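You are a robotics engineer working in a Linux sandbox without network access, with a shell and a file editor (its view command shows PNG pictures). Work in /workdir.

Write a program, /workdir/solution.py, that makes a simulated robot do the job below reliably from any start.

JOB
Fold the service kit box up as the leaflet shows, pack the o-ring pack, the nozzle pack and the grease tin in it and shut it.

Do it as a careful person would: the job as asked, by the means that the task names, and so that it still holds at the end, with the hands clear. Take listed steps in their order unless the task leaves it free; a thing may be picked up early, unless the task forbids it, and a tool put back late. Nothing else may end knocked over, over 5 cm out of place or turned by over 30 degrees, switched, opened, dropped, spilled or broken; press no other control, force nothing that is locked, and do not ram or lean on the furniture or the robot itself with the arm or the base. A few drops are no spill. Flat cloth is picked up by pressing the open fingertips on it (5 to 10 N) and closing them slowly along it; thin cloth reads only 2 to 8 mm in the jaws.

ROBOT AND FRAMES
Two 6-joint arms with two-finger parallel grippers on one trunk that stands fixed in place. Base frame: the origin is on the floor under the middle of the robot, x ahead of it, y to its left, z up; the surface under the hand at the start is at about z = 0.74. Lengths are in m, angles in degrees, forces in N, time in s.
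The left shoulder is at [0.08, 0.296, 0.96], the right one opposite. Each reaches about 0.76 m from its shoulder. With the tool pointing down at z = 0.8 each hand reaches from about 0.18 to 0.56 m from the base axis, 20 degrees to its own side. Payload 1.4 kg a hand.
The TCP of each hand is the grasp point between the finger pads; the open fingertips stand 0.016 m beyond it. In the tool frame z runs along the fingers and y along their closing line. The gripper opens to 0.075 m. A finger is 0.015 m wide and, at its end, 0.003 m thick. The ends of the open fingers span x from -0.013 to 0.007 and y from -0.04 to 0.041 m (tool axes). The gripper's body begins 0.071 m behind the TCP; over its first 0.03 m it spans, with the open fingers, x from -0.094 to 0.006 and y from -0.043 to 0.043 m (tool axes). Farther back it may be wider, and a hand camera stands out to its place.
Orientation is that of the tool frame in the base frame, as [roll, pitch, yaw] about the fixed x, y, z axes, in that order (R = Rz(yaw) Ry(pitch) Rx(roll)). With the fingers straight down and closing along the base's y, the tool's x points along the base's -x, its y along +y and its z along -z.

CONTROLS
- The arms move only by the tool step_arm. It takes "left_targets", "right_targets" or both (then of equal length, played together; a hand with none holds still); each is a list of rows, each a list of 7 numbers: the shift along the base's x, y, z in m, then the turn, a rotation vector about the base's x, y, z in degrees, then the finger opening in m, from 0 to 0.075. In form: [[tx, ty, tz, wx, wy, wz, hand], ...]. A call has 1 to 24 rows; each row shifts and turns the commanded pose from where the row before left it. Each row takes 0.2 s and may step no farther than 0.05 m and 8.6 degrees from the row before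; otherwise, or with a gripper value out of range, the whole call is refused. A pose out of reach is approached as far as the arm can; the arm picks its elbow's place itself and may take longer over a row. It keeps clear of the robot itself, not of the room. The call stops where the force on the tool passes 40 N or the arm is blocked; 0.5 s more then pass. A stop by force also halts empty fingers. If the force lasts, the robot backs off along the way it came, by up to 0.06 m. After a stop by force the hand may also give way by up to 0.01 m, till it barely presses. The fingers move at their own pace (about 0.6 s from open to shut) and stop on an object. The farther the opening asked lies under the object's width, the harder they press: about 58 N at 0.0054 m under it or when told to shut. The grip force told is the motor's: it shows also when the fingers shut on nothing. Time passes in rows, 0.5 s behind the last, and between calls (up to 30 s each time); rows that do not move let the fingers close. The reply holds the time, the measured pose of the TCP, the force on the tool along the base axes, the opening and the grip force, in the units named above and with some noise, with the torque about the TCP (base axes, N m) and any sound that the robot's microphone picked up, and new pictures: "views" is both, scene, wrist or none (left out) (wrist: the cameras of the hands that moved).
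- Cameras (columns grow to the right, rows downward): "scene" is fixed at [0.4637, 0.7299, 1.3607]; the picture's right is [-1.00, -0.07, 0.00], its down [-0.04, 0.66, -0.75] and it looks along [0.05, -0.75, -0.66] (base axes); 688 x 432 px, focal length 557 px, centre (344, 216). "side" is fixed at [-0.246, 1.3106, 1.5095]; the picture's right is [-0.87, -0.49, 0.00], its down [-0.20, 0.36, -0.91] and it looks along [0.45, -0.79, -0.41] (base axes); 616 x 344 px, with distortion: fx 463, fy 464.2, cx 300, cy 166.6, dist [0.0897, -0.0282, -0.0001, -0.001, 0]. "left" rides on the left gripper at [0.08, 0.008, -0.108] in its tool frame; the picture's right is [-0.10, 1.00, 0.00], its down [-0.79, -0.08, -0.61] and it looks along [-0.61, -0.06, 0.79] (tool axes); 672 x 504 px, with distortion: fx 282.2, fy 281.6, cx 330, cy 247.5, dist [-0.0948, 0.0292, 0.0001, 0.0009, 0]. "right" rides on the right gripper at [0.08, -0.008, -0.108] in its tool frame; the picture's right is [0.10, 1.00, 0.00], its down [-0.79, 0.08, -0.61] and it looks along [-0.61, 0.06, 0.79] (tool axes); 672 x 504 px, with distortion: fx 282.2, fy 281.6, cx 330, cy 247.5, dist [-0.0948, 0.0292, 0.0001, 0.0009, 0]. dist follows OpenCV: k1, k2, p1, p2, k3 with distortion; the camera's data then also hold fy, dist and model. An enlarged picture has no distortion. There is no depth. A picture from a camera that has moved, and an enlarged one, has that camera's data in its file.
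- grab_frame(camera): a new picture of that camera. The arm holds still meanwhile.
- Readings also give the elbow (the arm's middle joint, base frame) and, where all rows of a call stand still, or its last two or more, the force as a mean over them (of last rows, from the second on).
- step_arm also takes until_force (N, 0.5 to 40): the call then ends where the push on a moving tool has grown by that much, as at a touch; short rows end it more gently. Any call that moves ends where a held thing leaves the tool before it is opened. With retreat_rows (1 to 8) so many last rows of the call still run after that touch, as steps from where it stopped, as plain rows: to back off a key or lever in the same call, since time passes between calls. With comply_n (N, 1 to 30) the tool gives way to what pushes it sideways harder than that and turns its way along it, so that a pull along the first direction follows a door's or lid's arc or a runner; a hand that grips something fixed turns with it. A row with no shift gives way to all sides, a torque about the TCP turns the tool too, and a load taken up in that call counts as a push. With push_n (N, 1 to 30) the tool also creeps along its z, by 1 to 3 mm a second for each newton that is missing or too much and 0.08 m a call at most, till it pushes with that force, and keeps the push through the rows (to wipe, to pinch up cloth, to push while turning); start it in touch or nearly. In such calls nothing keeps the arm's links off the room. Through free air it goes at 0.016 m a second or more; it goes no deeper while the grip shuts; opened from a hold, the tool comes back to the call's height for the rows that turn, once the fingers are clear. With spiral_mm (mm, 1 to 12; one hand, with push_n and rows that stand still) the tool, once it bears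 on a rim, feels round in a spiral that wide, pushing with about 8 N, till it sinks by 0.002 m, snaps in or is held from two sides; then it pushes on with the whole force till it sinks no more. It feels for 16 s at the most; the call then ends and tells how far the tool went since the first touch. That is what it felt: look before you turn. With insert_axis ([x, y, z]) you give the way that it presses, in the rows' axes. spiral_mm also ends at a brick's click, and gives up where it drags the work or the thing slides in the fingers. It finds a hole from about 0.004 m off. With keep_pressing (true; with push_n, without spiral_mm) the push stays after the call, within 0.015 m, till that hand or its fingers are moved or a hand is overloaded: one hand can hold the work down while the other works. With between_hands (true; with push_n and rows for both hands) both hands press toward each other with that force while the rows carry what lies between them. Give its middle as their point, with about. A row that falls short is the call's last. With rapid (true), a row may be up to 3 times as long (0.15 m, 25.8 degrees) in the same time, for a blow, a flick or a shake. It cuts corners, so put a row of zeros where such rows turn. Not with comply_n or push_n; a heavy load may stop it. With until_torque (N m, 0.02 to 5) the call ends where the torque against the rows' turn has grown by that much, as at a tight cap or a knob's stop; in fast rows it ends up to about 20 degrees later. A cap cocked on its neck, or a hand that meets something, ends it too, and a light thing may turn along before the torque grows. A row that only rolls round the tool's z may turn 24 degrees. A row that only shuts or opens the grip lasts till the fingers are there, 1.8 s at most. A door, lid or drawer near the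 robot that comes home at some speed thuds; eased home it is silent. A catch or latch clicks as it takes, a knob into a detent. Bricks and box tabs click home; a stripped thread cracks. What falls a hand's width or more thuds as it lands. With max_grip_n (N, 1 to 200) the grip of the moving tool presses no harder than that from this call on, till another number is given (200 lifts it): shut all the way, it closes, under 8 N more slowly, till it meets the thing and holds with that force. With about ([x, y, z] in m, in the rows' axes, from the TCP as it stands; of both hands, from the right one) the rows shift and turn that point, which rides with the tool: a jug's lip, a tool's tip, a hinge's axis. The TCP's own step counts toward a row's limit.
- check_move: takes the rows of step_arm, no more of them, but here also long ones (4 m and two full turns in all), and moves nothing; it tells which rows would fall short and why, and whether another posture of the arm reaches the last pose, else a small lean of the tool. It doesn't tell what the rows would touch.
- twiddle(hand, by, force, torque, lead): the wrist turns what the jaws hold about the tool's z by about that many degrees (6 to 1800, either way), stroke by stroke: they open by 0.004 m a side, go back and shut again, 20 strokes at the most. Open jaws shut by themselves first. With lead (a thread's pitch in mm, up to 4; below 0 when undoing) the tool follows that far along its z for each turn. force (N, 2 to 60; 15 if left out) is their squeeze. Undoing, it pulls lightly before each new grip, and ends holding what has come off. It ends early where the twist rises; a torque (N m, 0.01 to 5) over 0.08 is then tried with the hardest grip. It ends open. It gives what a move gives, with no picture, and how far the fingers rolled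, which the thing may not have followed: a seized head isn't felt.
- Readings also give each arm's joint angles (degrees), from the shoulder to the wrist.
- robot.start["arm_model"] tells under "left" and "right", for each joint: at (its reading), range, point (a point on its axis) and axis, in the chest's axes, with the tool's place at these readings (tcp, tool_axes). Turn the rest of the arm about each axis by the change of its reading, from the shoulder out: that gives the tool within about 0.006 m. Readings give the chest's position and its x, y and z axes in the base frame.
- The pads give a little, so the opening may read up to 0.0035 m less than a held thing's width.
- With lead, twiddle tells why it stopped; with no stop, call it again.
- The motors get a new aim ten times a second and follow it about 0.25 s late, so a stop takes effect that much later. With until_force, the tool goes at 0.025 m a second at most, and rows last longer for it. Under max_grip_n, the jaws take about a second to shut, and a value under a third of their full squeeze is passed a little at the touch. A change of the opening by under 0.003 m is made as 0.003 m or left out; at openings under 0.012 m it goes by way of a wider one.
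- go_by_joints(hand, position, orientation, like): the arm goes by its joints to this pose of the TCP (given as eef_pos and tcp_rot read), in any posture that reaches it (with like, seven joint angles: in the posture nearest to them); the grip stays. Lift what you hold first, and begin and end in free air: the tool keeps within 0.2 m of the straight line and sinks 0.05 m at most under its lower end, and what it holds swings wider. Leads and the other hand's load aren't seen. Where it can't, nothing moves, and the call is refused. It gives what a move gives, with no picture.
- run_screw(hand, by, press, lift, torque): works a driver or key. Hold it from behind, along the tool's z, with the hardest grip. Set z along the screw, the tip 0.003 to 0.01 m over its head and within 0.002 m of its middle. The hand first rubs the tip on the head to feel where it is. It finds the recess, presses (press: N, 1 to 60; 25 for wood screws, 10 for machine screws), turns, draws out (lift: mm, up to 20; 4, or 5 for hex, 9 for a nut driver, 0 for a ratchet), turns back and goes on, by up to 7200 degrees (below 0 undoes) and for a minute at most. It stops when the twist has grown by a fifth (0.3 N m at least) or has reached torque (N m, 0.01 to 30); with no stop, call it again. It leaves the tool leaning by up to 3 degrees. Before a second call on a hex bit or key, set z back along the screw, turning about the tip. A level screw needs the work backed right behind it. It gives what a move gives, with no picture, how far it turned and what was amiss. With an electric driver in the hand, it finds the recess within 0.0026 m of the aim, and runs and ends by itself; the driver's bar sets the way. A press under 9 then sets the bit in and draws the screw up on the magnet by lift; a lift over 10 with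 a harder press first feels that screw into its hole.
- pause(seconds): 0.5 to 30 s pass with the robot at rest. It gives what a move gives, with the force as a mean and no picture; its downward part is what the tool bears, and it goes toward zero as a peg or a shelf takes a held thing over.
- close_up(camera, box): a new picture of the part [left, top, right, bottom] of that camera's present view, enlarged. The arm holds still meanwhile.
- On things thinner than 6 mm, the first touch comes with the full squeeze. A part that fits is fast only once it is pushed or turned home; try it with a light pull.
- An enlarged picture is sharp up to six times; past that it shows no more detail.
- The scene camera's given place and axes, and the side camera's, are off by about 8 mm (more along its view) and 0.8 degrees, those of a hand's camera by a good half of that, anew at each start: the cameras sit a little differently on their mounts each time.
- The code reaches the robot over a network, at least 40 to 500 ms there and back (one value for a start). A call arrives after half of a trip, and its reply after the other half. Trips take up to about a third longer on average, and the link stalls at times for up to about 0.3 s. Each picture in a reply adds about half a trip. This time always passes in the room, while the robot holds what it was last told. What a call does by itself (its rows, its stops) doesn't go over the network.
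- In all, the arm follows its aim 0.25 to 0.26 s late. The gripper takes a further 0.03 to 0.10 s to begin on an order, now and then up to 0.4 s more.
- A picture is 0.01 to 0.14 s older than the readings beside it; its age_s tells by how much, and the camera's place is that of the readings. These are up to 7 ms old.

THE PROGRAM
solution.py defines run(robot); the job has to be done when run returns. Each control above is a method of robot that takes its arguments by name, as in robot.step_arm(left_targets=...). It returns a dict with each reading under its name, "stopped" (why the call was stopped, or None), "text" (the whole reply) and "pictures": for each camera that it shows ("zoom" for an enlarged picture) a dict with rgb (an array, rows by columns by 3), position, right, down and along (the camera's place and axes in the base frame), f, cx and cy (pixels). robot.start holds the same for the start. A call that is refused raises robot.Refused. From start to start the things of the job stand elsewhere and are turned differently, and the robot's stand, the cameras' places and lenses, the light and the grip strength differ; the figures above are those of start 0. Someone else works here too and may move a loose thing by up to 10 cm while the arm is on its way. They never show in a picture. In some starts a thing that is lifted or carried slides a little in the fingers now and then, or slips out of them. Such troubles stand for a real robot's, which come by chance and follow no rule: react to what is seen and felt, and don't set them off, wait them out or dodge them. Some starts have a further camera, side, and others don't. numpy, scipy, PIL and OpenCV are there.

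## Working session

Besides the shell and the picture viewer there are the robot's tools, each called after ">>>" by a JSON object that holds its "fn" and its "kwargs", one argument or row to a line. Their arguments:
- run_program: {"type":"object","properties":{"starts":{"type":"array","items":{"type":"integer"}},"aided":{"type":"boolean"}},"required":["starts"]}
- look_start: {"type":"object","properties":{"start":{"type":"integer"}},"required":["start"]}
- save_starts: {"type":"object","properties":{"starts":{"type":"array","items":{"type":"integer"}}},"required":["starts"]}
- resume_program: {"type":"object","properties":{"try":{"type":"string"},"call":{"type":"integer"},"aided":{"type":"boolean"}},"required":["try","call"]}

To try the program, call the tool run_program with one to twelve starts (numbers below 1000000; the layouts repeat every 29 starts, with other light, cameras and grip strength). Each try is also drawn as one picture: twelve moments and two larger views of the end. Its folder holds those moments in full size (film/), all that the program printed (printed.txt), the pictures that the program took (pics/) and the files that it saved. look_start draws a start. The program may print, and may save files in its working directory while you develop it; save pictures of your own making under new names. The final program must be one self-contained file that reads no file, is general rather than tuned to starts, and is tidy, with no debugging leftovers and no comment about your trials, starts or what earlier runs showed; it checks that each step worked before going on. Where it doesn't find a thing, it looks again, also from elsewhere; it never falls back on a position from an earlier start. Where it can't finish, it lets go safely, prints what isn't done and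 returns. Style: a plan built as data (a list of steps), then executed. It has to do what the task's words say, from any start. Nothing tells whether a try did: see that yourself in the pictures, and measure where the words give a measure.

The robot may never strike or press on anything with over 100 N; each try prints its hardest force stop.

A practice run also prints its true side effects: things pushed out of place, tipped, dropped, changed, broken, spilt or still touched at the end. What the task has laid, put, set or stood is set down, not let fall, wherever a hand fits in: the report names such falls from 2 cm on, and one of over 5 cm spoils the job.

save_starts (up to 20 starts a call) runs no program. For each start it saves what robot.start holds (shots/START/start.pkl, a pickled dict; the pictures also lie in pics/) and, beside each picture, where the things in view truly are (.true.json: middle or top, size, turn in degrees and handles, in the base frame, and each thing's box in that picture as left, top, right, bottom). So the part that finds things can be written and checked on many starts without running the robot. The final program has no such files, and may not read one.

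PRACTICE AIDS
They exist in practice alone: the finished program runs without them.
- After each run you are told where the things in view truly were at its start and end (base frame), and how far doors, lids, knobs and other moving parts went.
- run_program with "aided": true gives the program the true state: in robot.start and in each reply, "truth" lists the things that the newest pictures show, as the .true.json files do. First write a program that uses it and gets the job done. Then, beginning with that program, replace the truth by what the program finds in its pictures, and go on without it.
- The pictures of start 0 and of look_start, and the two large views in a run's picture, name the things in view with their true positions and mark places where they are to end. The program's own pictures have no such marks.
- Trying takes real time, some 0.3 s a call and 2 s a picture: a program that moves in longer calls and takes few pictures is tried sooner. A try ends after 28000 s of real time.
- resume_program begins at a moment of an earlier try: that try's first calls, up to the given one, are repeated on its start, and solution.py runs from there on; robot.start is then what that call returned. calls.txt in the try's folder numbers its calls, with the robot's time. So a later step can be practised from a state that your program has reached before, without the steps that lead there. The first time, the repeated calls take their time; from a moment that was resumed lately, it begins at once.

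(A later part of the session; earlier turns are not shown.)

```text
truly, at the end (base frame, m): service kit box middle [0.369, 0.033, 0.741], turned -178.0 degrees; o-ring pack middle [0.401, 0.058, 0.752], turned -178.0 degrees; service kit box inside top [0.369, 0.031, 0.743], turned -178.0 degrees; nozzle pack middle [0.391, 0.005, 0.752], turned -177.0 degrees; grease tin middle [0.321, 0.028, 0.752], turned -152.0 degrees; service kit box wall top middle [0.366, 0.099, 0.787], turned to 87.3 degrees (shut 90.0, open 0.0); service kit box right front ear middle [0.308, 0.097, 0.764], turned to 89.6 degrees (shut 90.0, open 0.0); service kit box front wall middle [0.366, 0.102, 0.764], turned to 89.4 degrees (shut 90.0, open 0.0); service kit box inner wall middle [0.366, 0.095, 0.765], turned to 92.1 degrees (shut 90.0, open 0.0); service kit box lid flap middle [0.366, 0.091, 0.762], turned to 83.8 degrees (shut 90.0, open 0.0); service kit box right back ear middle [0.31, -0.035, 0.764], turned to 89.8 degrees (shut 90.0, open 0.0); service kit box left front ear middle [0.424, 0.101, 0.764], turned to 89.6 degrees (shut 90.0, open 0.0); service kit box back wall middle [0.371, -0.037, 0.764], turned to 87.4 degrees (shut 90.0, open 0.0); service kit box right side middle [0.282, 0.03, 0.764], turned to 89.7 degrees (shut 90.0, open 0.0); service kit box right lid wing middle [0.286, 0.025, 0.766], turned to 87.6 degrees (shut 90.0, open 0.0); service kit box lid middle [0.369, 0.026, 0.783], turned to 95.5 degrees (shut 90.0, open 0.0)
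truly, parts that move: service kit box left side turns from 90 (shut) to 0 (open) degrees: 0 at the start, -0.1 to 139.8 on the way, 89 at the end; service kit box left front ear turns from 90 (shut) to 0 (open) degrees: -0 at the start, -7.4 to 152.8 on the way, 89.6 at the end; service kit box left back ear turns from 90 (shut) to 0 (open) degrees: 0 at the start, -7.7 to 151.6 on the way, 89.8 at the end; service kit box front wall turns from 90 (shut) to 0 (open) degrees: -0 at the start, -0.1 to 90.6 on the way, 89.4 at the end; service kit box wall top turns from 90 (shut) to 0 (open) degrees: -0 at the start, -0.2 to 110.7 on the way, 87.3 at the end; service kit box inner wall turns from 90 (shut) to 0 (open) degrees: 0 at the start, 0 to 110.2 on the way, 92.1 at the end; service kit box back wall turns from 90 (shut) to 0 (open) degrees: -0 at the start, -0.8 to 90.6 on the way, 87.4 at the end; service kit box left lid wing turns from 90 (shut) to 0 (open) degrees: 0 at the start, 0 to 148.3 on the way, 87.4 at the end
end call 849 real1671

start 2011: the program ran to its end; ended at 1509 s after 831 calls; force stops 0; side effects: none; picture: runs/126_start2011/film.png
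truly, at the start (base frame, m): service kit box middle [0.311, 0.046, 0.741], turned -85.0 degrees; o-ring pack middle [0.32, 0.302, 0.749], turned 101.0 degrees; service kit box inside top [0.313, 0.046, 0.743], turned -85.0 degrees; nozzle pack middle [0.584, -0.092, 0.749], turned -125.0 degrees; grease tin middle [0.448, -0.156, 0.749], turned -160.0 degrees; service kit box left side middle [0.301, 0.155, 0.741], turned to 0.0 degrees (shut 90.0, open 0.0); service kit box left back ear middle [0.392, 0.163, 0.741], turned to 0.0 degrees (shut 90.0, open 0.0); service kit box left front ear middle [0.208, 0.146, 0.741], turned to -0.0 degrees (shut 90.0, open 0.0); service kit box right side middle [0.321, -0.063, 0.741], turned to 0.0 degrees (shut 90.0, open 0.0); service kit box right front ear middle [0.228, -0.071, 0.741], turned to -0.0 degrees (shut 90.0, open 0.0); service kit box back wall middle [0.403, 0.054, 0.741], turned to -0.0 degrees (shut 90.0, open 0.0); service kit box front wall middle [0.22, 0.037, 0.741], turned to -0.0 degrees (shut 90.0, open 0.0); service kit box wall top middle [0.194, 0.035, 0.741], turned to -0.0 degrees (shut 90.0, open 0.0); service kit box right back ear middle [0.412, -0.054, 0.741], turned to 0.0 degrees (shut 90.0, open 0.0); service kit box inner wall middle [0.169, 0.033, 0.741], turned to 0.0 degrees (shut 90.0, open 0.0); service kit box left lid wing middle [0.483, 0.161, 0.741], turned to 0.0 degrees (shut 90.0, open 0.0)
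truly, at the end (base frame, m): service kit box middle [0.356, 0.022, 0.741], turned 179.0 degrees; o-ring pack middle [0.386, 0.047, 0.752], turned 178.0 degrees; service kit box inside top [0.356, 0.02, 0.743], turned 179.0 degrees; nozzle pack middle [0.378, -0.008, 0.752], turned -180.0 degrees; grease tin middle [0.311, 0.019, 0.752], turned -159.0 degrees; service kit box wall top middle [0.356, 0.088, 0.787], turned to 82.9 degrees (shut 90.0, open 0.0); service kit box right front ear middle [0.298, 0.088, 0.764], turned to 89.6 degrees (shut 90.0, open 0.0); service kit box front wall middle [0.356, 0.091, 0.764], turned to 89.4 degrees (shut 90.0, open 0.0); service kit box inner wall middle [0.356, 0.084, 0.765], turned to 96.1 degrees (shut 90.0, open 0.0); service kit box lid flap middle [0.356, 0.079, 0.768], turned to 86.6 degrees (shut 90.0, open 0.0); adjusting knob middle [0.405, -0.47, 0.853], turned -90.0 degrees; service kit box left front ear middle [0.415, 0.087, 0.764], turned to 89.6 degrees (shut 90.0, open 0.0); service kit box right back ear middle [0.294, -0.043, 0.764], turned to 89.4 degrees (shut 90.0, open 0.0); service kit box right lid wing middle [0.273, 0.018, 0.769], turned to 87.8 degrees (shut 90.0, open 0.0); service kit box right side middle [0.269, 0.023, 0.764], turned to 89.5 degrees (shut 90.0, open 0.0); service kit box lid middle [0.356, 0.015, 0.786], turned to 93.0 degrees (shut 90.0, open 0.0)
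truly, parts that move: service kit box left side turns from 90 (shut) to 0 (open) degrees: 0 at the start, -0.1 to 139 on the way, 89.3 at the end; service kit box left back ear turns from 90 (shut) to 0 (open) degrees: 0 at the start, -6.7 to 153.2 on the way, 89.4 at the end; service kit box left front ear turns from 90 (shut) to 0 (open) degrees: -0 at the start, -6.5 to 149.1 on the way, 89.6 at the end; service kit box right side turns from 90 (shut) to 0 (open) degrees: 0 at the start, -0.1 to 139.3 on the way, 89.5 at the end; service kit box right front ear turns from 90 (shut) to 0 (open) degrees: -0 at the start, -6.7 to 159.8 on the way, 89.6 at the end; service kit box back wall turns from 90 (shut) to 0 (open) degrees: -0 at the start, -0.9 to 90.6 on the way, 87.2 at the end; service kit box front wall turns from 90 (shut) to 0 (open) degrees: -0 at the start, -0 to 90.6 on the way, 89.4 at the end; service kit box wall top turns from 90 (shut) to 0 (open) degrees: -0 at the start, -0 to 98.8 on the way, 82.9 at the end
end call 830 real1410

start 2012: the program ran to its end; ended at 1506 s after 822 calls; force stops 0; side effects: none; picture: runs/126_start2012/film.png
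truly, at the start (base frame, m): service kit box middle [0.384, 0.015, 0.741], turned -78.0 degrees; o-ring pack middle [0.487, 0.205, 0.749], turned 115.0 degrees; service kit box inside top [0.386, 0.016, 0.743], turned -78.0 degrees; nozzle pack middle [0.46, -0.183, 0.749], turned -159.0 degrees; grease tin middle [0.614, -0.177, 0.749], turned 109.0 degrees; service kit box left front ear middle [0.269, 0.102, 0.741], turned to -0.0 degrees (shut 90.0, open 0.0); service kit box left side middle [0.362, 0.122, 0.741], turned to 0.0 degrees (shut 90.0, open 0.0); service kit box right front ear middle [0.314, -0.111, 0.741], turned to -0.0 degrees (shut 90.0, open 0.0); service kit box front wall middle [0.294, -0.004, 0.741], turned to -0.0 degrees (shut 90.0, open 0.0); service kit box left back ear middle [0.451, 0.141, 0.741], turned to 0.0 degrees (shut 90.0, open 0.0); service kit box wall top middle [0.269, -0.009, 0.741], turned to -0.0 degrees (shut 90.0, open 0.0); service kit box inner wall middle [0.244, -0.014, 0.741], turned to 0.0 degrees (shut 90.0, open 0.0); service kit box right side middle [0.407, -0.092, 0.741], turned to 0.0 degrees (shut 90.0, open 0.0); service kit box back wall middle [0.474, 0.034, 0.741], turned to -0.0 degrees (shut 90.0, open 0.0); service kit box left lid wing middle [0.541, 0.149, 0.741], turned to 0.0 degrees (shut 90.0, open 0.0); service kit box right back ear middle [0.496, -0.073, 0.741], turned to 0.0 degrees (shut 90.0, open 0.0)
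truly, at the end (base frame, m): service kit box middle [0.365, 0.034, 0.741], turned 180.0 degrees; o-ring pack middle [0.398, 0.059, 0.752], turned -180.0 degrees; service kit box inside top [0.365, 0.032, 0.743], turned 180.0 degrees; nozzle pack middle [0.391, 0.006, 0.752], turned -180.0 degrees; grease tin middle [0.316, 0.033, 0.752], turned 110.0 degrees; service kit box wall top middle [0.365, 0.1, 0.787], turned to 83.6 degrees (shut 90.0, open 0.0); service kit box right front ear middle [0.307, 0.1, 0.764], turned to 89.6 degrees (shut 90.0, open 0.0); service kit box front wall middle [0.365, 0.104, 0.764], turned to 89.4 degrees (shut 90.0, open 0.0); service kit box inner wall middle [0.365, 0.096, 0.765], turned to 95.5 degrees (shut 90.0, open 0.0); service kit box lid flap middle [0.365, 0.092, 0.762], turned to 84.4 degrees (shut 90.0, open 0.0); service kit box left front ear middle [0.423, 0.1, 0.764], turned to 89.6 degrees (shut 90.0, open 0.0); service kit box right side middle [0.279, 0.034, 0.764], turned to 89.7 degrees (shut 90.0, open 0.0); service kit box right lid wing middle [0.283, 0.029, 0.766], turned to 87.8 degrees (shut 90.0, open 0.0); service kit box lid middle [0.365, 0.027, 0.783], turned to 95.2 degrees (shut 90.0, open 0.0); service kit box right back ear middle [0.304, -0.031, 0.764], turned to 90.2 degrees (shut 90.0, open 0.0); service kit box back wall middle [0.365, -0.036, 0.764], turned to 87.7 degrees (shut 90.0, open 0.0)
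truly, parts that move: service kit box left front ear turns from 90 (shut) to 0 (open) degrees: -0 at the start, -7.6 to 154.5 on the way, 89.6 at the end; service kit box left side turns from 90 (shut) to 0 (open) degrees: 0 at the start, -0.1 to 139.9 on the way, 88.9 at the end; service kit box right front ear turns from 90 (shut) to 0 (open) degrees: -0 at the start, -6.7 to 156.7 on the way, 89.6 at the end; service kit box front wall turns from 90 (shut) to 0 (open) degrees: -0 at the start, -0 to 90.6 on the way, 89.4 at the end; service kit box left back ear turns from 90 (shut) to 0 (open) degrees: 0 at the start, -7.9 to 151.1 on the way, 90.3 at the end; service kit box wall top turns from 90 (shut) to 0 (open) degrees: -0 at the start, -0.2 to 106.5 on the way, 83.6 at the end; service kit box inner wall turns from 90 (shut) to 0 (open) degrees: 0 at the start, 0 to 110.8 on the way, 95.5 at the end; service kit box right side turns from 90 (shut) to 0 (open) degrees: 0 at the start, -0.1 to 139.4 on the way, 89.7 at the end
end call 821 real1432

start 2013: the program ran to its end; ended at 2006 s after 1016 calls; force stops 0; side effects: none; picture: runs/126_start2013/film.png
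truly, at the start (base frame, m): service kit box middle [0.439, -0.152, 0.741], turned -105.0 degrees; o-ring pack middle [0.258, 0.051, 0.749], turned -33.0 degrees; service kit box inside top [0.44, -0.152, 0.743], turned -105.0 degrees; nozzle pack middle [0.326, -0.313, 0.749], turned -179.0 degrees; grease tin middle [0.541, -0.359, 0.749], turned -15.0 degrees; service kit box left front ear middle [0.376, -0.022, 0.741], turned to -0.0 degrees (shut 90.0, open 0.0); service kit box inner wall middle [0.3, -0.115, 0.741], turned to 0.0 degrees (shut 90.0, open 0.0); service kit box wall top middle [0.325, -0.121, 0.741], turned to -0.0 degrees (shut 90.0, open 0.0); service kit box front wall middle [0.35, -0.128, 0.741], turned to -0.0 degrees (shut 90.0, open 0.0); service kit box right front ear middle [0.319, -0.233, 0.741], turned to -0.0 degrees (shut 90.0, open 0.0); service kit box left side middle [0.467, -0.046, 0.741], turned to 0.0 degrees (shut 90.0, open 0.0); service kit box right side middle [0.41, -0.257, 0.741], turned to 0.0 degrees (shut 90.0, open 0.0); service kit box right back ear middle [0.499, -0.281, 0.741], turned to 0.0 degrees (shut 90.0, open 0.0); service kit box left back ear middle [0.555, -0.07, 0.741], turned to 0.0 degrees (shut 90.0, open 0.0); service kit box back wall middle [0.527, -0.175, 0.741], turned to -0.0 degrees (shut 90.0, open 0.0); adjusting knob middle [0.455, -0.62, 0.853], turned -90.0 degrees
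truly, at the end (base frame, m): service kit box middle [0.356, 0.027, 0.741], turned -180.0 degrees; o-ring pack middle [0.385, 0.038, 0.752], turned -3.0 degrees; service kit box inside top [0.356, 0.025, 0.743], turned -180.0 degrees; nozzle pack middle [0.38, -0.012, 0.752], turned -175.0 degrees; grease tin middle [0.304, 0.006, 0.752], turned -60.0 degrees; service kit box lid flap middle [0.356, -0.046, 0.92], turned to -5.5 degrees (shut 90.0, open 0.0); service kit box right lid wing middle [0.271, -0.043, 0.838], turned to 77.5 degrees (shut 90.0, open 0.0); service kit box lid middle [0.356, -0.06, 0.839], turned to 51.1 degrees (shut 90.0, open 0.0); service kit box wall top middle [0.356, 0.093, 0.786], turned to 93.2 degrees (shut 90.0, open 0.0); service kit box right front ear middle [0.298, 0.093, 0.764], turned to 89.6 degrees (shut 90.0, open 0.0); service kit box front wall middle [0.356, 0.096, 0.764], turned to 89.4 degrees (shut 90.0, open 0.0); service kit box inner wall middle [0.356, 0.089, 0.764], turned to 85.9 degrees (shut 90.0, open 0.0); service kit box right back ear middle [0.295, -0.039, 0.764], turned to 89.1 degrees (shut 90.0, open 0.0); service kit box left lid wing middle [0.439, -0.042, 0.838], turned to 88.0 degrees (shut 90.0, open 0.0); service kit box left front ear middle [0.414, 0.093, 0.764], turned to 89.6 degrees (shut 90.0, open 0.0); service kit box back wall middle [0.356, -0.057, 0.759], turned to 49.5 degrees (shut 90.0, open 0.0)
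truly, parts that move: service kit box left front ear turns from 90 (shut) to 0 (open) degrees: -0 at the start, -6.5 to 156.9 on the way, 89.6 at the end; service kit box inner wall turns from 90 (shut) to 0 (open) degrees: 0 at the start, 0 to 107.9 on the way, 85.9 at the end; service kit box wall top turns from 90 (shut) to 0 (open) degrees: -0 at the start, -0.1 to 109.5 on the way, 93.2 at the end; service kit box front wall turns from 90 (shut) to 0 (open) degrees: -0 at the start, -0.1 to 90.6 on the way, 89.4 at the end; service kit box right front ear turns from 90 (shut) to 0 (open) degrees: -0 at the start, -6.7 to 156.9 on the way, 89.6 at the end; service kit box left side turns from 90 (shut) to 0 (open) degrees: 0 at the start, -0.1 to 139 on the way, 90.3 at the end; service kit box right side turns from 90 (shut) to 0 (open) degrees: 0 at the start, -0.1 to 139.4 on the way, 89.7 at the end; service kit box right back ear turns from 90 (shut) to 0 (open) degrees: 0 at the start, -7 to 152.5 on the way, 89.1 at the end
FAILED shut the box cannot shut the box

start 2014: the program ran to its end; ended at 1877 s after 847 calls; force stops 0; side effects: none; picture: runs/126_start2014/film.png
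truly, at the start (base frame, m): service kit box middle [0.378, -0.095, 0.741], turned -67.0 degrees; o-ring pack middle [0.3, 0.073, 0.749], turned 3.0 degrees; service kit box inside top [0.379, -0.094, 0.743], turned -67.0 degrees; nozzle pack middle [0.654, -0.296, 0.749], turned -116.0 degrees; grease tin middle [0.498, -0.255, 0.749], turned -84.0 degrees; service kit box right front ear middle [0.334, -0.232, 0.741], turned to -0.0 degrees (shut 90.0, open 0.0); service kit box right side middle [0.421, -0.195, 0.741], turned to 0.0 degrees (shut 90.0, open 0.0); service kit box front wall middle [0.293, -0.131, 0.741], turned to -0.0 degrees (shut 90.0, open 0.0); service kit box wall top middle [0.27, -0.141, 0.741], turned to -0.0 degrees (shut 90.0, open 0.0); service kit box left side middle [0.334, 0.006, 0.741], turned to 0.0 degrees (shut 90.0, open 0.0); service kit box left front ear middle [0.248, -0.032, 0.741], turned to -0.0 degrees (shut 90.0, open 0.0); service kit box inner wall middle [0.246, -0.151, 0.741], turned to 0.0 degrees (shut 90.0, open 0.0); service kit box right back ear middle [0.505, -0.158, 0.741], turned to 0.0 degrees (shut 90.0, open 0.0); service kit box left back ear middle [0.418, 0.042, 0.741], turned to 0.0 degrees (shut 90.0, open 0.0); service kit box back wall middle [0.462, -0.058, 0.741], turned to -0.0 degrees (shut 90.0, open 0.0); service kit box left lid wing middle [0.505, 0.068, 0.741], turned to 0.0 degrees (shut 90.0, open 0.0)
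truly, at the end (base frame, m): service kit box middle [0.363, 0.04, 0.741], turned -179.0 degrees; o-ring pack middle [0.384, 0.068, 0.752], turned 1.0 degrees; service kit box inside top [0.363, 0.039, 0.743], turned -179.0 degrees; nozzle pack middle [0.39, 0.011, 0.752], turned -179.0 degrees; grease tin middle [0.316, 0.036, 0.752], turned -28.0 degrees; service kit box wall top middle [0.361, 0.106, 0.787], turned to 85.8 degrees (shut 90.0, open 0.0); service kit box right front ear middle [0.303, 0.105, 0.764], turned to 89.6 degrees (shut 90.0, open 0.0); service kit box front wall middle [0.361, 0.11, 0.764], turned to 89.4 degrees (shut 90.0, open 0.0); service kit box inner wall middle [0.361, 0.103, 0.765], turned to 93.3 degrees (shut 90.0, open 0.0); service kit box lid flap middle [0.361, 0.098, 0.762], turned to 84.7 degrees (shut 90.0, open 0.0); service kit box left front ear middle [0.419, 0.108, 0.764], turned to 89.6 degrees (shut 90.0, open 0.0); service kit box right side middle [0.276, 0.038, 0.764], turned to 89.7 degrees (shut 90.0, open 0.0); service kit box right lid wing middle [0.28, 0.034, 0.766], turned to 87.6 degrees (shut 90.0, open 0.0); service kit box right back ear middle [0.303, -0.027, 0.764], turned to 90.6 degrees (shut 90.0, open 0.0); service kit box lid middle [0.363, 0.034, 0.783], turned to 95.0 degrees (shut 90.0, open 0.0); service kit box back wall middle [0.365, -0.03, 0.764], turned to 88.0 degrees (shut 90.0, open 0.0)
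truly, parts that move: service kit box right front ear turns from 90 (shut) to 0 (open) degrees: -0 at the start, -7.5 to 159.6 on the way, 89.6 at the end; service kit box right side turns from 90 (shut) to 0 (open) degrees: 0 at the start, -0.1 to 139.9 on the way, 89.7 at the end; service kit box front wall turns from 90 (shut) to 0 (open) degrees: -0 at the start, -0 to 90.6 on the way, 89.4 at the end; service kit box wall top turns from 90 (shut) to 0 (open) degrees: -0 at the start, -0 to 110.5 on the way, 85.8 at the end; service kit box left side turns from 90 (shut) to 0 (open) degrees: 0 at the start, -0.1 to 139.5 on the way, 88.9 at the end; service kit box left front ear turns from 90 (shut) to 0 (open) degrees: -0 at the start, -6.8 to 159 on the way, 89.6 at the end; service kit box inner wall turns from 90 (shut) to 0 (open) degrees: 0 at the start, 0 to 111 on the way, 93.3 at the end; service kit box right back ear turns from 90 (shut) to 0 (open) degrees: 0 at the start, -7.8 to 152.9 on the way, 90.6 at the end
end call 845 real1618

start 2017: the program ran to its end; ended at 1680 s after 859 calls; force stops 0; side effects: none; picture: runs/126_start2017/film.png
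truly, at the start (base frame, m): service kit box middle [0.456, -0.035, 0.741], turned -66.0 degrees; o-ring pack middle [0.359, 0.193, 0.749], turned 9.0 degrees; service kit box inside top [0.457, -0.035, 0.743], turned -66.0 degrees; nozzle pack middle [0.393, -0.253, 0.749], turned 35.0 degrees; grease tin middle [0.518, -0.24, 0.749], turned 90.0 degrees; service kit box right front ear middle [0.414, -0.173, 0.741], turned to -0.0 degrees (shut 90.0, open 0.0); service kit box left front ear middle [0.326, 0.026, 0.741], turned to -0.0 degrees (shut 90.0, open 0.0); service kit box inner wall middle [0.325, -0.093, 0.741], turned to 0.0 degrees (shut 90.0, open 0.0); service kit box right side middle [0.5, -0.135, 0.741], turned to 0.0 degrees (shut 90.0, open 0.0); service kit box wall top middle [0.348, -0.083, 0.741], turned to -0.0 degrees (shut 90.0, open 0.0); service kit box front wall middle [0.372, -0.073, 0.741], turned to -0.0 degrees (shut 90.0, open 0.0); service kit box left side middle [0.412, 0.064, 0.741], turned to 0.0 degrees (shut 90.0, open 0.0); service kit box right back ear middle [0.583, -0.098, 0.741], turned to 0.0 degrees (shut 90.0, open 0.0); service kit box left back ear middle [0.495, 0.101, 0.741], turned to 0.0 degrees (shut 90.0, open 0.0); service kit box back wall middle [0.54, 0.002, 0.741], turned to -0.0 degrees (shut 90.0, open 0.0); adjusting knob middle [0.455, -0.62, 0.853], turned -90.0 degrees
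truly, at the end (base frame, m): service kit box middle [0.364, 0.035, 0.741], turned -178.0 degrees; o-ring pack middle [0.388, 0.062, 0.752], turned 2.0 degrees; service kit box inside top [0.364, 0.033, 0.743], turned -178.0 degrees; nozzle pack middle [0.388, 0.007, 0.752], turned 1.0 degrees; grease tin middle [0.315, 0.031, 0.752], turned 60.0 degrees; service kit box wall top middle [0.363, 0.101, 0.786], turned to 90.9 degrees (shut 90.0, open 0.0); service kit box right front ear middle [0.304, 0.099, 0.764], turned to 89.6 degrees (shut 90.0, open 0.0); service kit box front wall middle [0.362, 0.104, 0.764], turned to 89.3 degrees (shut 90.0, open 0.0); service kit box inner wall middle [0.363, 0.097, 0.764], turned to 88.2 degrees (shut 90.0, open 0.0); service kit box lid flap middle [0.363, 0.093, 0.762], turned to 87.2 degrees (shut 90.0, open 0.0); service kit box left front ear middle [0.421, 0.102, 0.764], turned to 89.6 degrees (shut 90.0, open 0.0); service kit box right back ear middle [0.305, -0.033, 0.764], turned to 89.6 degrees (shut 90.0, open 0.0); service kit box right side middle [0.278, 0.032, 0.764], turned to 89.5 degrees (shut 90.0, open 0.0); service kit box right lid wing middle [0.282, 0.029, 0.766], turned to 87.6 degrees (shut 90.0, open 0.0); service kit box lid middle [0.364, 0.03, 0.783], turned to 93.0 degrees (shut 90.0, open 0.0); service kit box back wall middle [0.366, -0.035, 0.764], turned to 90.0 degrees (shut 90.0, open 0.0)
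truly, parts that move: service kit box right front ear turns from 90 (shut) to 0 (open) degrees: -0 at the start, -6.7 to 152.2 on the way, 89.6 at the end; service kit box left front ear turns from 90 (shut) to 0 (open) degrees: -0 at the start, -6.9 to 155.4 on the way, 89.6 at the end; service kit box inner wall turns from 90 (shut) to 0 (open) degrees: 0 at the start, 0 to 109.1 on the way, 88.2 at the end; service kit box right side turns from 90 (shut) to 0 (open) degrees: 0 at the start, -0.1 to 139.5 on the way, 89.5 at the end; service kit box wall top turns from 90 (shut) to 0 (open) degrees: -0 at the start, -0.2 to 109.7 on the way, 90.9 at the end; service kit box front wall turns from 90 (shut) to 0 (open) degrees: -0 at the start, -0.1 to 90.6 on the way, 89.3 at the end; service kit box left side turns from 90 (shut) to 0 (open) degrees: 0 at the start, -0.1 to 139.6 on the way, 89.5 at the end; service kit box right back ear turns from 90 (shut) to 0 (open) degrees: 0 at the start, -7 to 151.3 on the way, 89.6 at the end
end call 856 real1494

start 2021: the program ran to its end; ended at 286 s after 215 calls; force stops 0; side effects: none; picture: runs/126_start2021/film.png
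truly, at the start (base frame, m): service kit box middle [0.434, -0.012, 0.741], turned -97.0 degrees; o-ring pack middle [0.373, 0.281, 0.749], turned 22.0 degrees; service kit box inside top [0.436, -0.012, 0.743], turned -97.0 degrees; nozzle pack middle [0.27, -0.226, 0.749], turned -7.0 degrees; grease tin middle [0.395, -0.269, 0.749], turned 94.0 degrees; service kit box left front ear middle [0.354, 0.108, 0.741], turned to -0.0 degrees (shut 90.0, open 0.0); service kit box right front ear middle [0.327, -0.109, 0.741], turned to -0.0 degrees (shut 90.0, open 0.0); service kit box right side middle [0.421, -0.12, 0.741], turned to 0.0 degrees (shut 90.0, open 0.0); service kit box inner wall middle [0.292, 0.006, 0.741], turned to 0.0 degrees (shut 90.0, open 0.0); service kit box wall top middle [0.317, 0.002, 0.741], turned to -0.0 degrees (shut 90.0, open 0.0); service kit box front wall middle [0.343, -0.001, 0.741], turned to -0.0 degrees (shut 90.0, open 0.0); service kit box left side middle [0.448, 0.096, 0.741], turned to 0.0 degrees (shut 90.0, open 0.0); service kit box right back ear middle [0.511, -0.131, 0.741], turned to 0.0 degrees (shut 90.0, open 0.0); service kit box left back ear middle [0.538, 0.085, 0.741], turned to 0.0 degrees (shut 90.0, open 0.0); service kit box back wall middle [0.525, -0.023, 0.741], turned to -0.0 degrees (shut 90.0, open 0.0); service kit box right lid wing middle [0.602, -0.132, 0.741], turned to 0.0 degrees (shut 90.0, open 0.0)
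truly, at the end (base frame, m): service kit box middle [0.381, 0.001, 0.742], turned -93.0 degrees; o-ring pack middle [0.534, 0.255, 0.749], turned 0.0 degrees; service kit box inside top [0.383, 0.001, 0.743], turned -93.0 degrees; nozzle pack middle [0.242, -0.316, 0.749], turned -2.0 degrees; grease tin middle [0.395, -0.269, 0.749], turned 94.0 degrees; service kit box right front ear middle [0.281, -0.103, 0.742], turned to 0.1 degrees (shut 90.0, open 0.0); service kit box left front ear middle [0.293, 0.115, 0.742], turned to 0.1 degrees (shut 90.0, open 0.0); service kit box right side middle [0.375, -0.108, 0.741], turned to -0.0 degrees (shut 90.0, open 0.0); service kit box left side middle [0.387, 0.11, 0.741], turned to -0.0 degrees (shut 90.0, open 0.0); service kit box right back ear middle [0.466, -0.112, 0.742], turned to 0.4 degrees (shut 90.0, open 0.0); service kit box left back ear middle [0.478, 0.105, 0.742], turned to 0.6 degrees (shut 90.0, open 0.0); service kit box wall top middle [0.264, 0.008, 0.742], turned to -0.0 degrees (shut 90.0, open 0.0); service kit box front wall middle [0.289, 0.006, 0.742], turned to 0.1 degrees (shut 90.0, open 0.0); service kit box inner wall middle [0.238, 0.009, 0.742], turned to -0.0 degrees (shut 90.0, open 0.0); adjusting knob middle [0.455, -0.52, 0.853], turned -90.0 degrees; service kit box right lid wing middle [0.556, -0.107, 0.742], turned to 0.0 degrees (shut 90.0, open 0.0)
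truly, parts that move: service kit box left front ear turns from 90 (shut) to 0 (open) degrees: -0 at the start, -0 to 0.1 on the way, 0.1 at the end; service kit box right front ear turns from 90 (shut) to 0 (open) degrees: -0 at the start, -0 to 0.1 on the way, 0.1 at the end; service kit box right side turns from 90 (shut) to 0 (open) degrees: 0 at the start, -0.1 to 0 on the way, -0 at the end; service kit box inner wall turns from 90 (shut) to 0 (open) degrees: 0 at the start, 0 to 0 on the way, -0 at the end; service kit box wall top turns from 90 (shut) to 0 (open) degrees: -0 at the start, -0 to -0 on the way, -0 at the end; service kit box front wall turns from 90 (shut) to 0 (open) degrees: -0 at the start, -0 to 0.1 on the way, 0.1 at the end; service kit box left side turns from 90 (shut) to 0 (open) degrees: 0 at the start, 0 to 0 on the way, -0 at the end; service kit box right back ear turns from 90 (shut) to 0 (open) degrees: 0 at the start, 0 to 0.4 on the way, 0.4 at the end
FAILED calibrate close to the blank cannot make room for folding
```

```bash
cd /workdir; tail -60 runs/126_start2021/log.txt | cut -c1-220; echo ------; grep -n "shut\|bear\|Trouble" runs/126_start2013/log.txt | cut -c1-220 | tail -50
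```

```text
    grease tin [ 386. -270.  740.] 0
[2] lay the blank straight call 30 real55
  look45 cpu0.9 t65 trust1.00 box[371.4   1.1] -3.4  || off[ 9.6 -0.1] 0.5 true: 
[3] calibrate close to the blank call 45 real83
  > make room for folding
    o-ring pack [366. 282. 740.] 22
    held o-r o43.5 at [-0.4 -2.   2.8] yaw-1 tilt0
    held o-r o43.5 at [-2.2 -0.5  0.9] yaw-1 tilt0
  look70 cpu0.6 t97 trust1.00 box[371.5   1.1] -3.4  || off[ 9.5 -0.1] 0.5 true: 
  > make room for folding
    nozzle pack [ 228. -318.  740.] -3
    nozzle pack [ 229. -317.  740.] -2
  call 79 ["right hand out of reach, approached as far as the arm can: row 3 (row 3: the arm would meet the robot's body; short by 0.005 m and 0.0 degrees)"]
  call 81 ["right hand out of reach, approached as far as the arm can: row 1 (row 1: the arm would meet the robot's body; short by 0.01 m and 2.0 degrees)"]
Trouble while trying to make room for folding: a hand fell short of its way
  look90 cpu0.6 t121 trust1.00 box[371.3   0.6] -3.4  || off[9.7 0.4] 0.5 true: 
  > make room for folding
    nozzle pack [ 229. -317.  740.] -2
  call 96 ["right hand out of reach, approached as far as the arm can: row 3 (row 3: the arm would meet the robot's body; short by 0.006 m and 0.0 degrees)"]
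Trouble while trying to make room for folding: a hand fell short of its way
  look105 cpu0.6 t141 trust1.00 box[371.3   0.7] -3.4  || off[9.7 0.3] 0.5 true: 
  > make room for folding
    nozzle pack [ 229. -318.  740.] -3
  call 111 ["right hand out of reach, approached as far as the arm can: row 3 (row 3: the arm would meet the robot's body; short by 0.007 m and 0.0 degrees)"]
Trouble while trying to make room for folding: a hand fell short of its way
  look120 cpu0.9 t160 trust1.00 box[371.    0.9] -3.4  || off[10.   0.1] 0.5 true: 
  > make room for folding
    nozzle pack [ 229. -318.  740.] -2
  call 126 ["right hand out of reach, approached as far as the arm can: row 3 (row 3: the arm would meet the robot's body; short by 0.006 m and 0.0 degrees)"]
Trouble while trying to make room for folding: a hand fell short of its way
  look135 cpu0.9 t180 trust1.00 box[371.    0.8] -3.4  || off[10.   0.2] 0.5 true: 
  > make room for folding
    nozzle pack [ 229. -318.  740.] -3
  call 141 ["right hand out of reach, approached as far as the arm can: row 3 (row 3: the arm would meet the robot's body; short by 0.005 m and 0.0 degrees)"]
  call 143 ["right hand out of reach, approached as far as the arm can: row 1 (row 1: the arm would meet the robot's body; short by 0.012 m and 2.0 degrees)"]
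Trouble while trying to make room for folding: a hand fell short of its way
  look153 cpu0.9 t202 trust1.00 box[371.4   1.4] -3.3  || off[ 9.6 -0.4] 0.5 true: 
  > make room for folding
    nozzle pack [ 229. -318.  740.] -2
  call 159 ["right hand out of reach, approached as far as the arm can: row 3 (row 3: the arm would meet the robot's body; short by 0.006 m and 0.0 degrees)"]
Trouble while trying to make room for folding: a hand fell short of its way
  look168 cpu0.9 t222 trust1.00 box[371.4   1.4] -3.3  || off[ 9.6 -0.4] 0.5 true: 
  > make room for folding
    nozzle pack [ 229. -318.  740.] -3
  call 175 ["right hand out of reach, approached as far as the arm can: row 3 (row 3: the arm would meet the robot's body; short by 0.008 m and 0.0 degrees)"]
Trouble while trying to make room for folding: a hand fell short of its way
  look184 cpu0.9 t243 trust1.00 box[371.1   1. ] -3.4  || off[9.9 0. ] 0.5 true: 
  > make room for folding
    nozzle pack [ 229. -318.  740.] -3
  call 190 ["right hand out of reach, approached as far as the arm can: row 3 (row 3: the arm would meet the robot's body; short by 0.006 m and 0.0 degrees)"]
Trouble while trying to make room for folding: a hand fell short of its way
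  look199 cpu0.8 t263 trust1.00 box[371.1   0.9] -3.4  || off[9.9 0.1] 0.5 true: 
  > make room for folding
    nozzle pack [ 229. -318.  740.] -2
  call 205 ["right hand out of reach, approached as far as the arm can: row 3 (row 3: the arm would meet the robot's body; short by 0.007 m and 0.0 degrees)"]
Trouble while trying to make room for folding: a hand fell short of its way
  look214 cpu0.9 t282 trust1.00 box[371.2   0.3] -3.4  || off[9.8 0.7] 0.6 true: 
  > make room for folding
FAILED calibrate close to the blank cannot make room for folding
cost {'step_arm': (143, 194), 'go_by_joints': (11, 9), 'grab_frame': (27, 38), 'close_up': (34, 36)}
------
81:[22] shut the box call 737 real1259
82:  shut 1 off 5.5
83:  bear -62,51 -63,49 s0.0
88:  shut 2 off 0
89:  bear -80,33 -80,34 -77,35 -77,36 -74,37 -71,46 -70,45 s3.8
90:Trouble while trying to shut the box: the fingertip has slipped off the tuck
92:  shut 3 off 0
93:  bear -63,54 -79,21 -74,42 -80,26 -83,29 -82,31 -81,30 -79,31 -76,34 -65,46 -74,29 -74,35 -73,36 s-3.0
94:Trouble while trying to shut the box: the fingertip finds no hold on the back wall
98:  shut 4 off 0
99:Trouble while trying to shut the box: the tray has slipped from under the left hand
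103:  shut 5 off 0
104:Trouble while trying to shut the box: the tray has slipped from under the left hand
109:FAILED shut the box cannot shut the box
```

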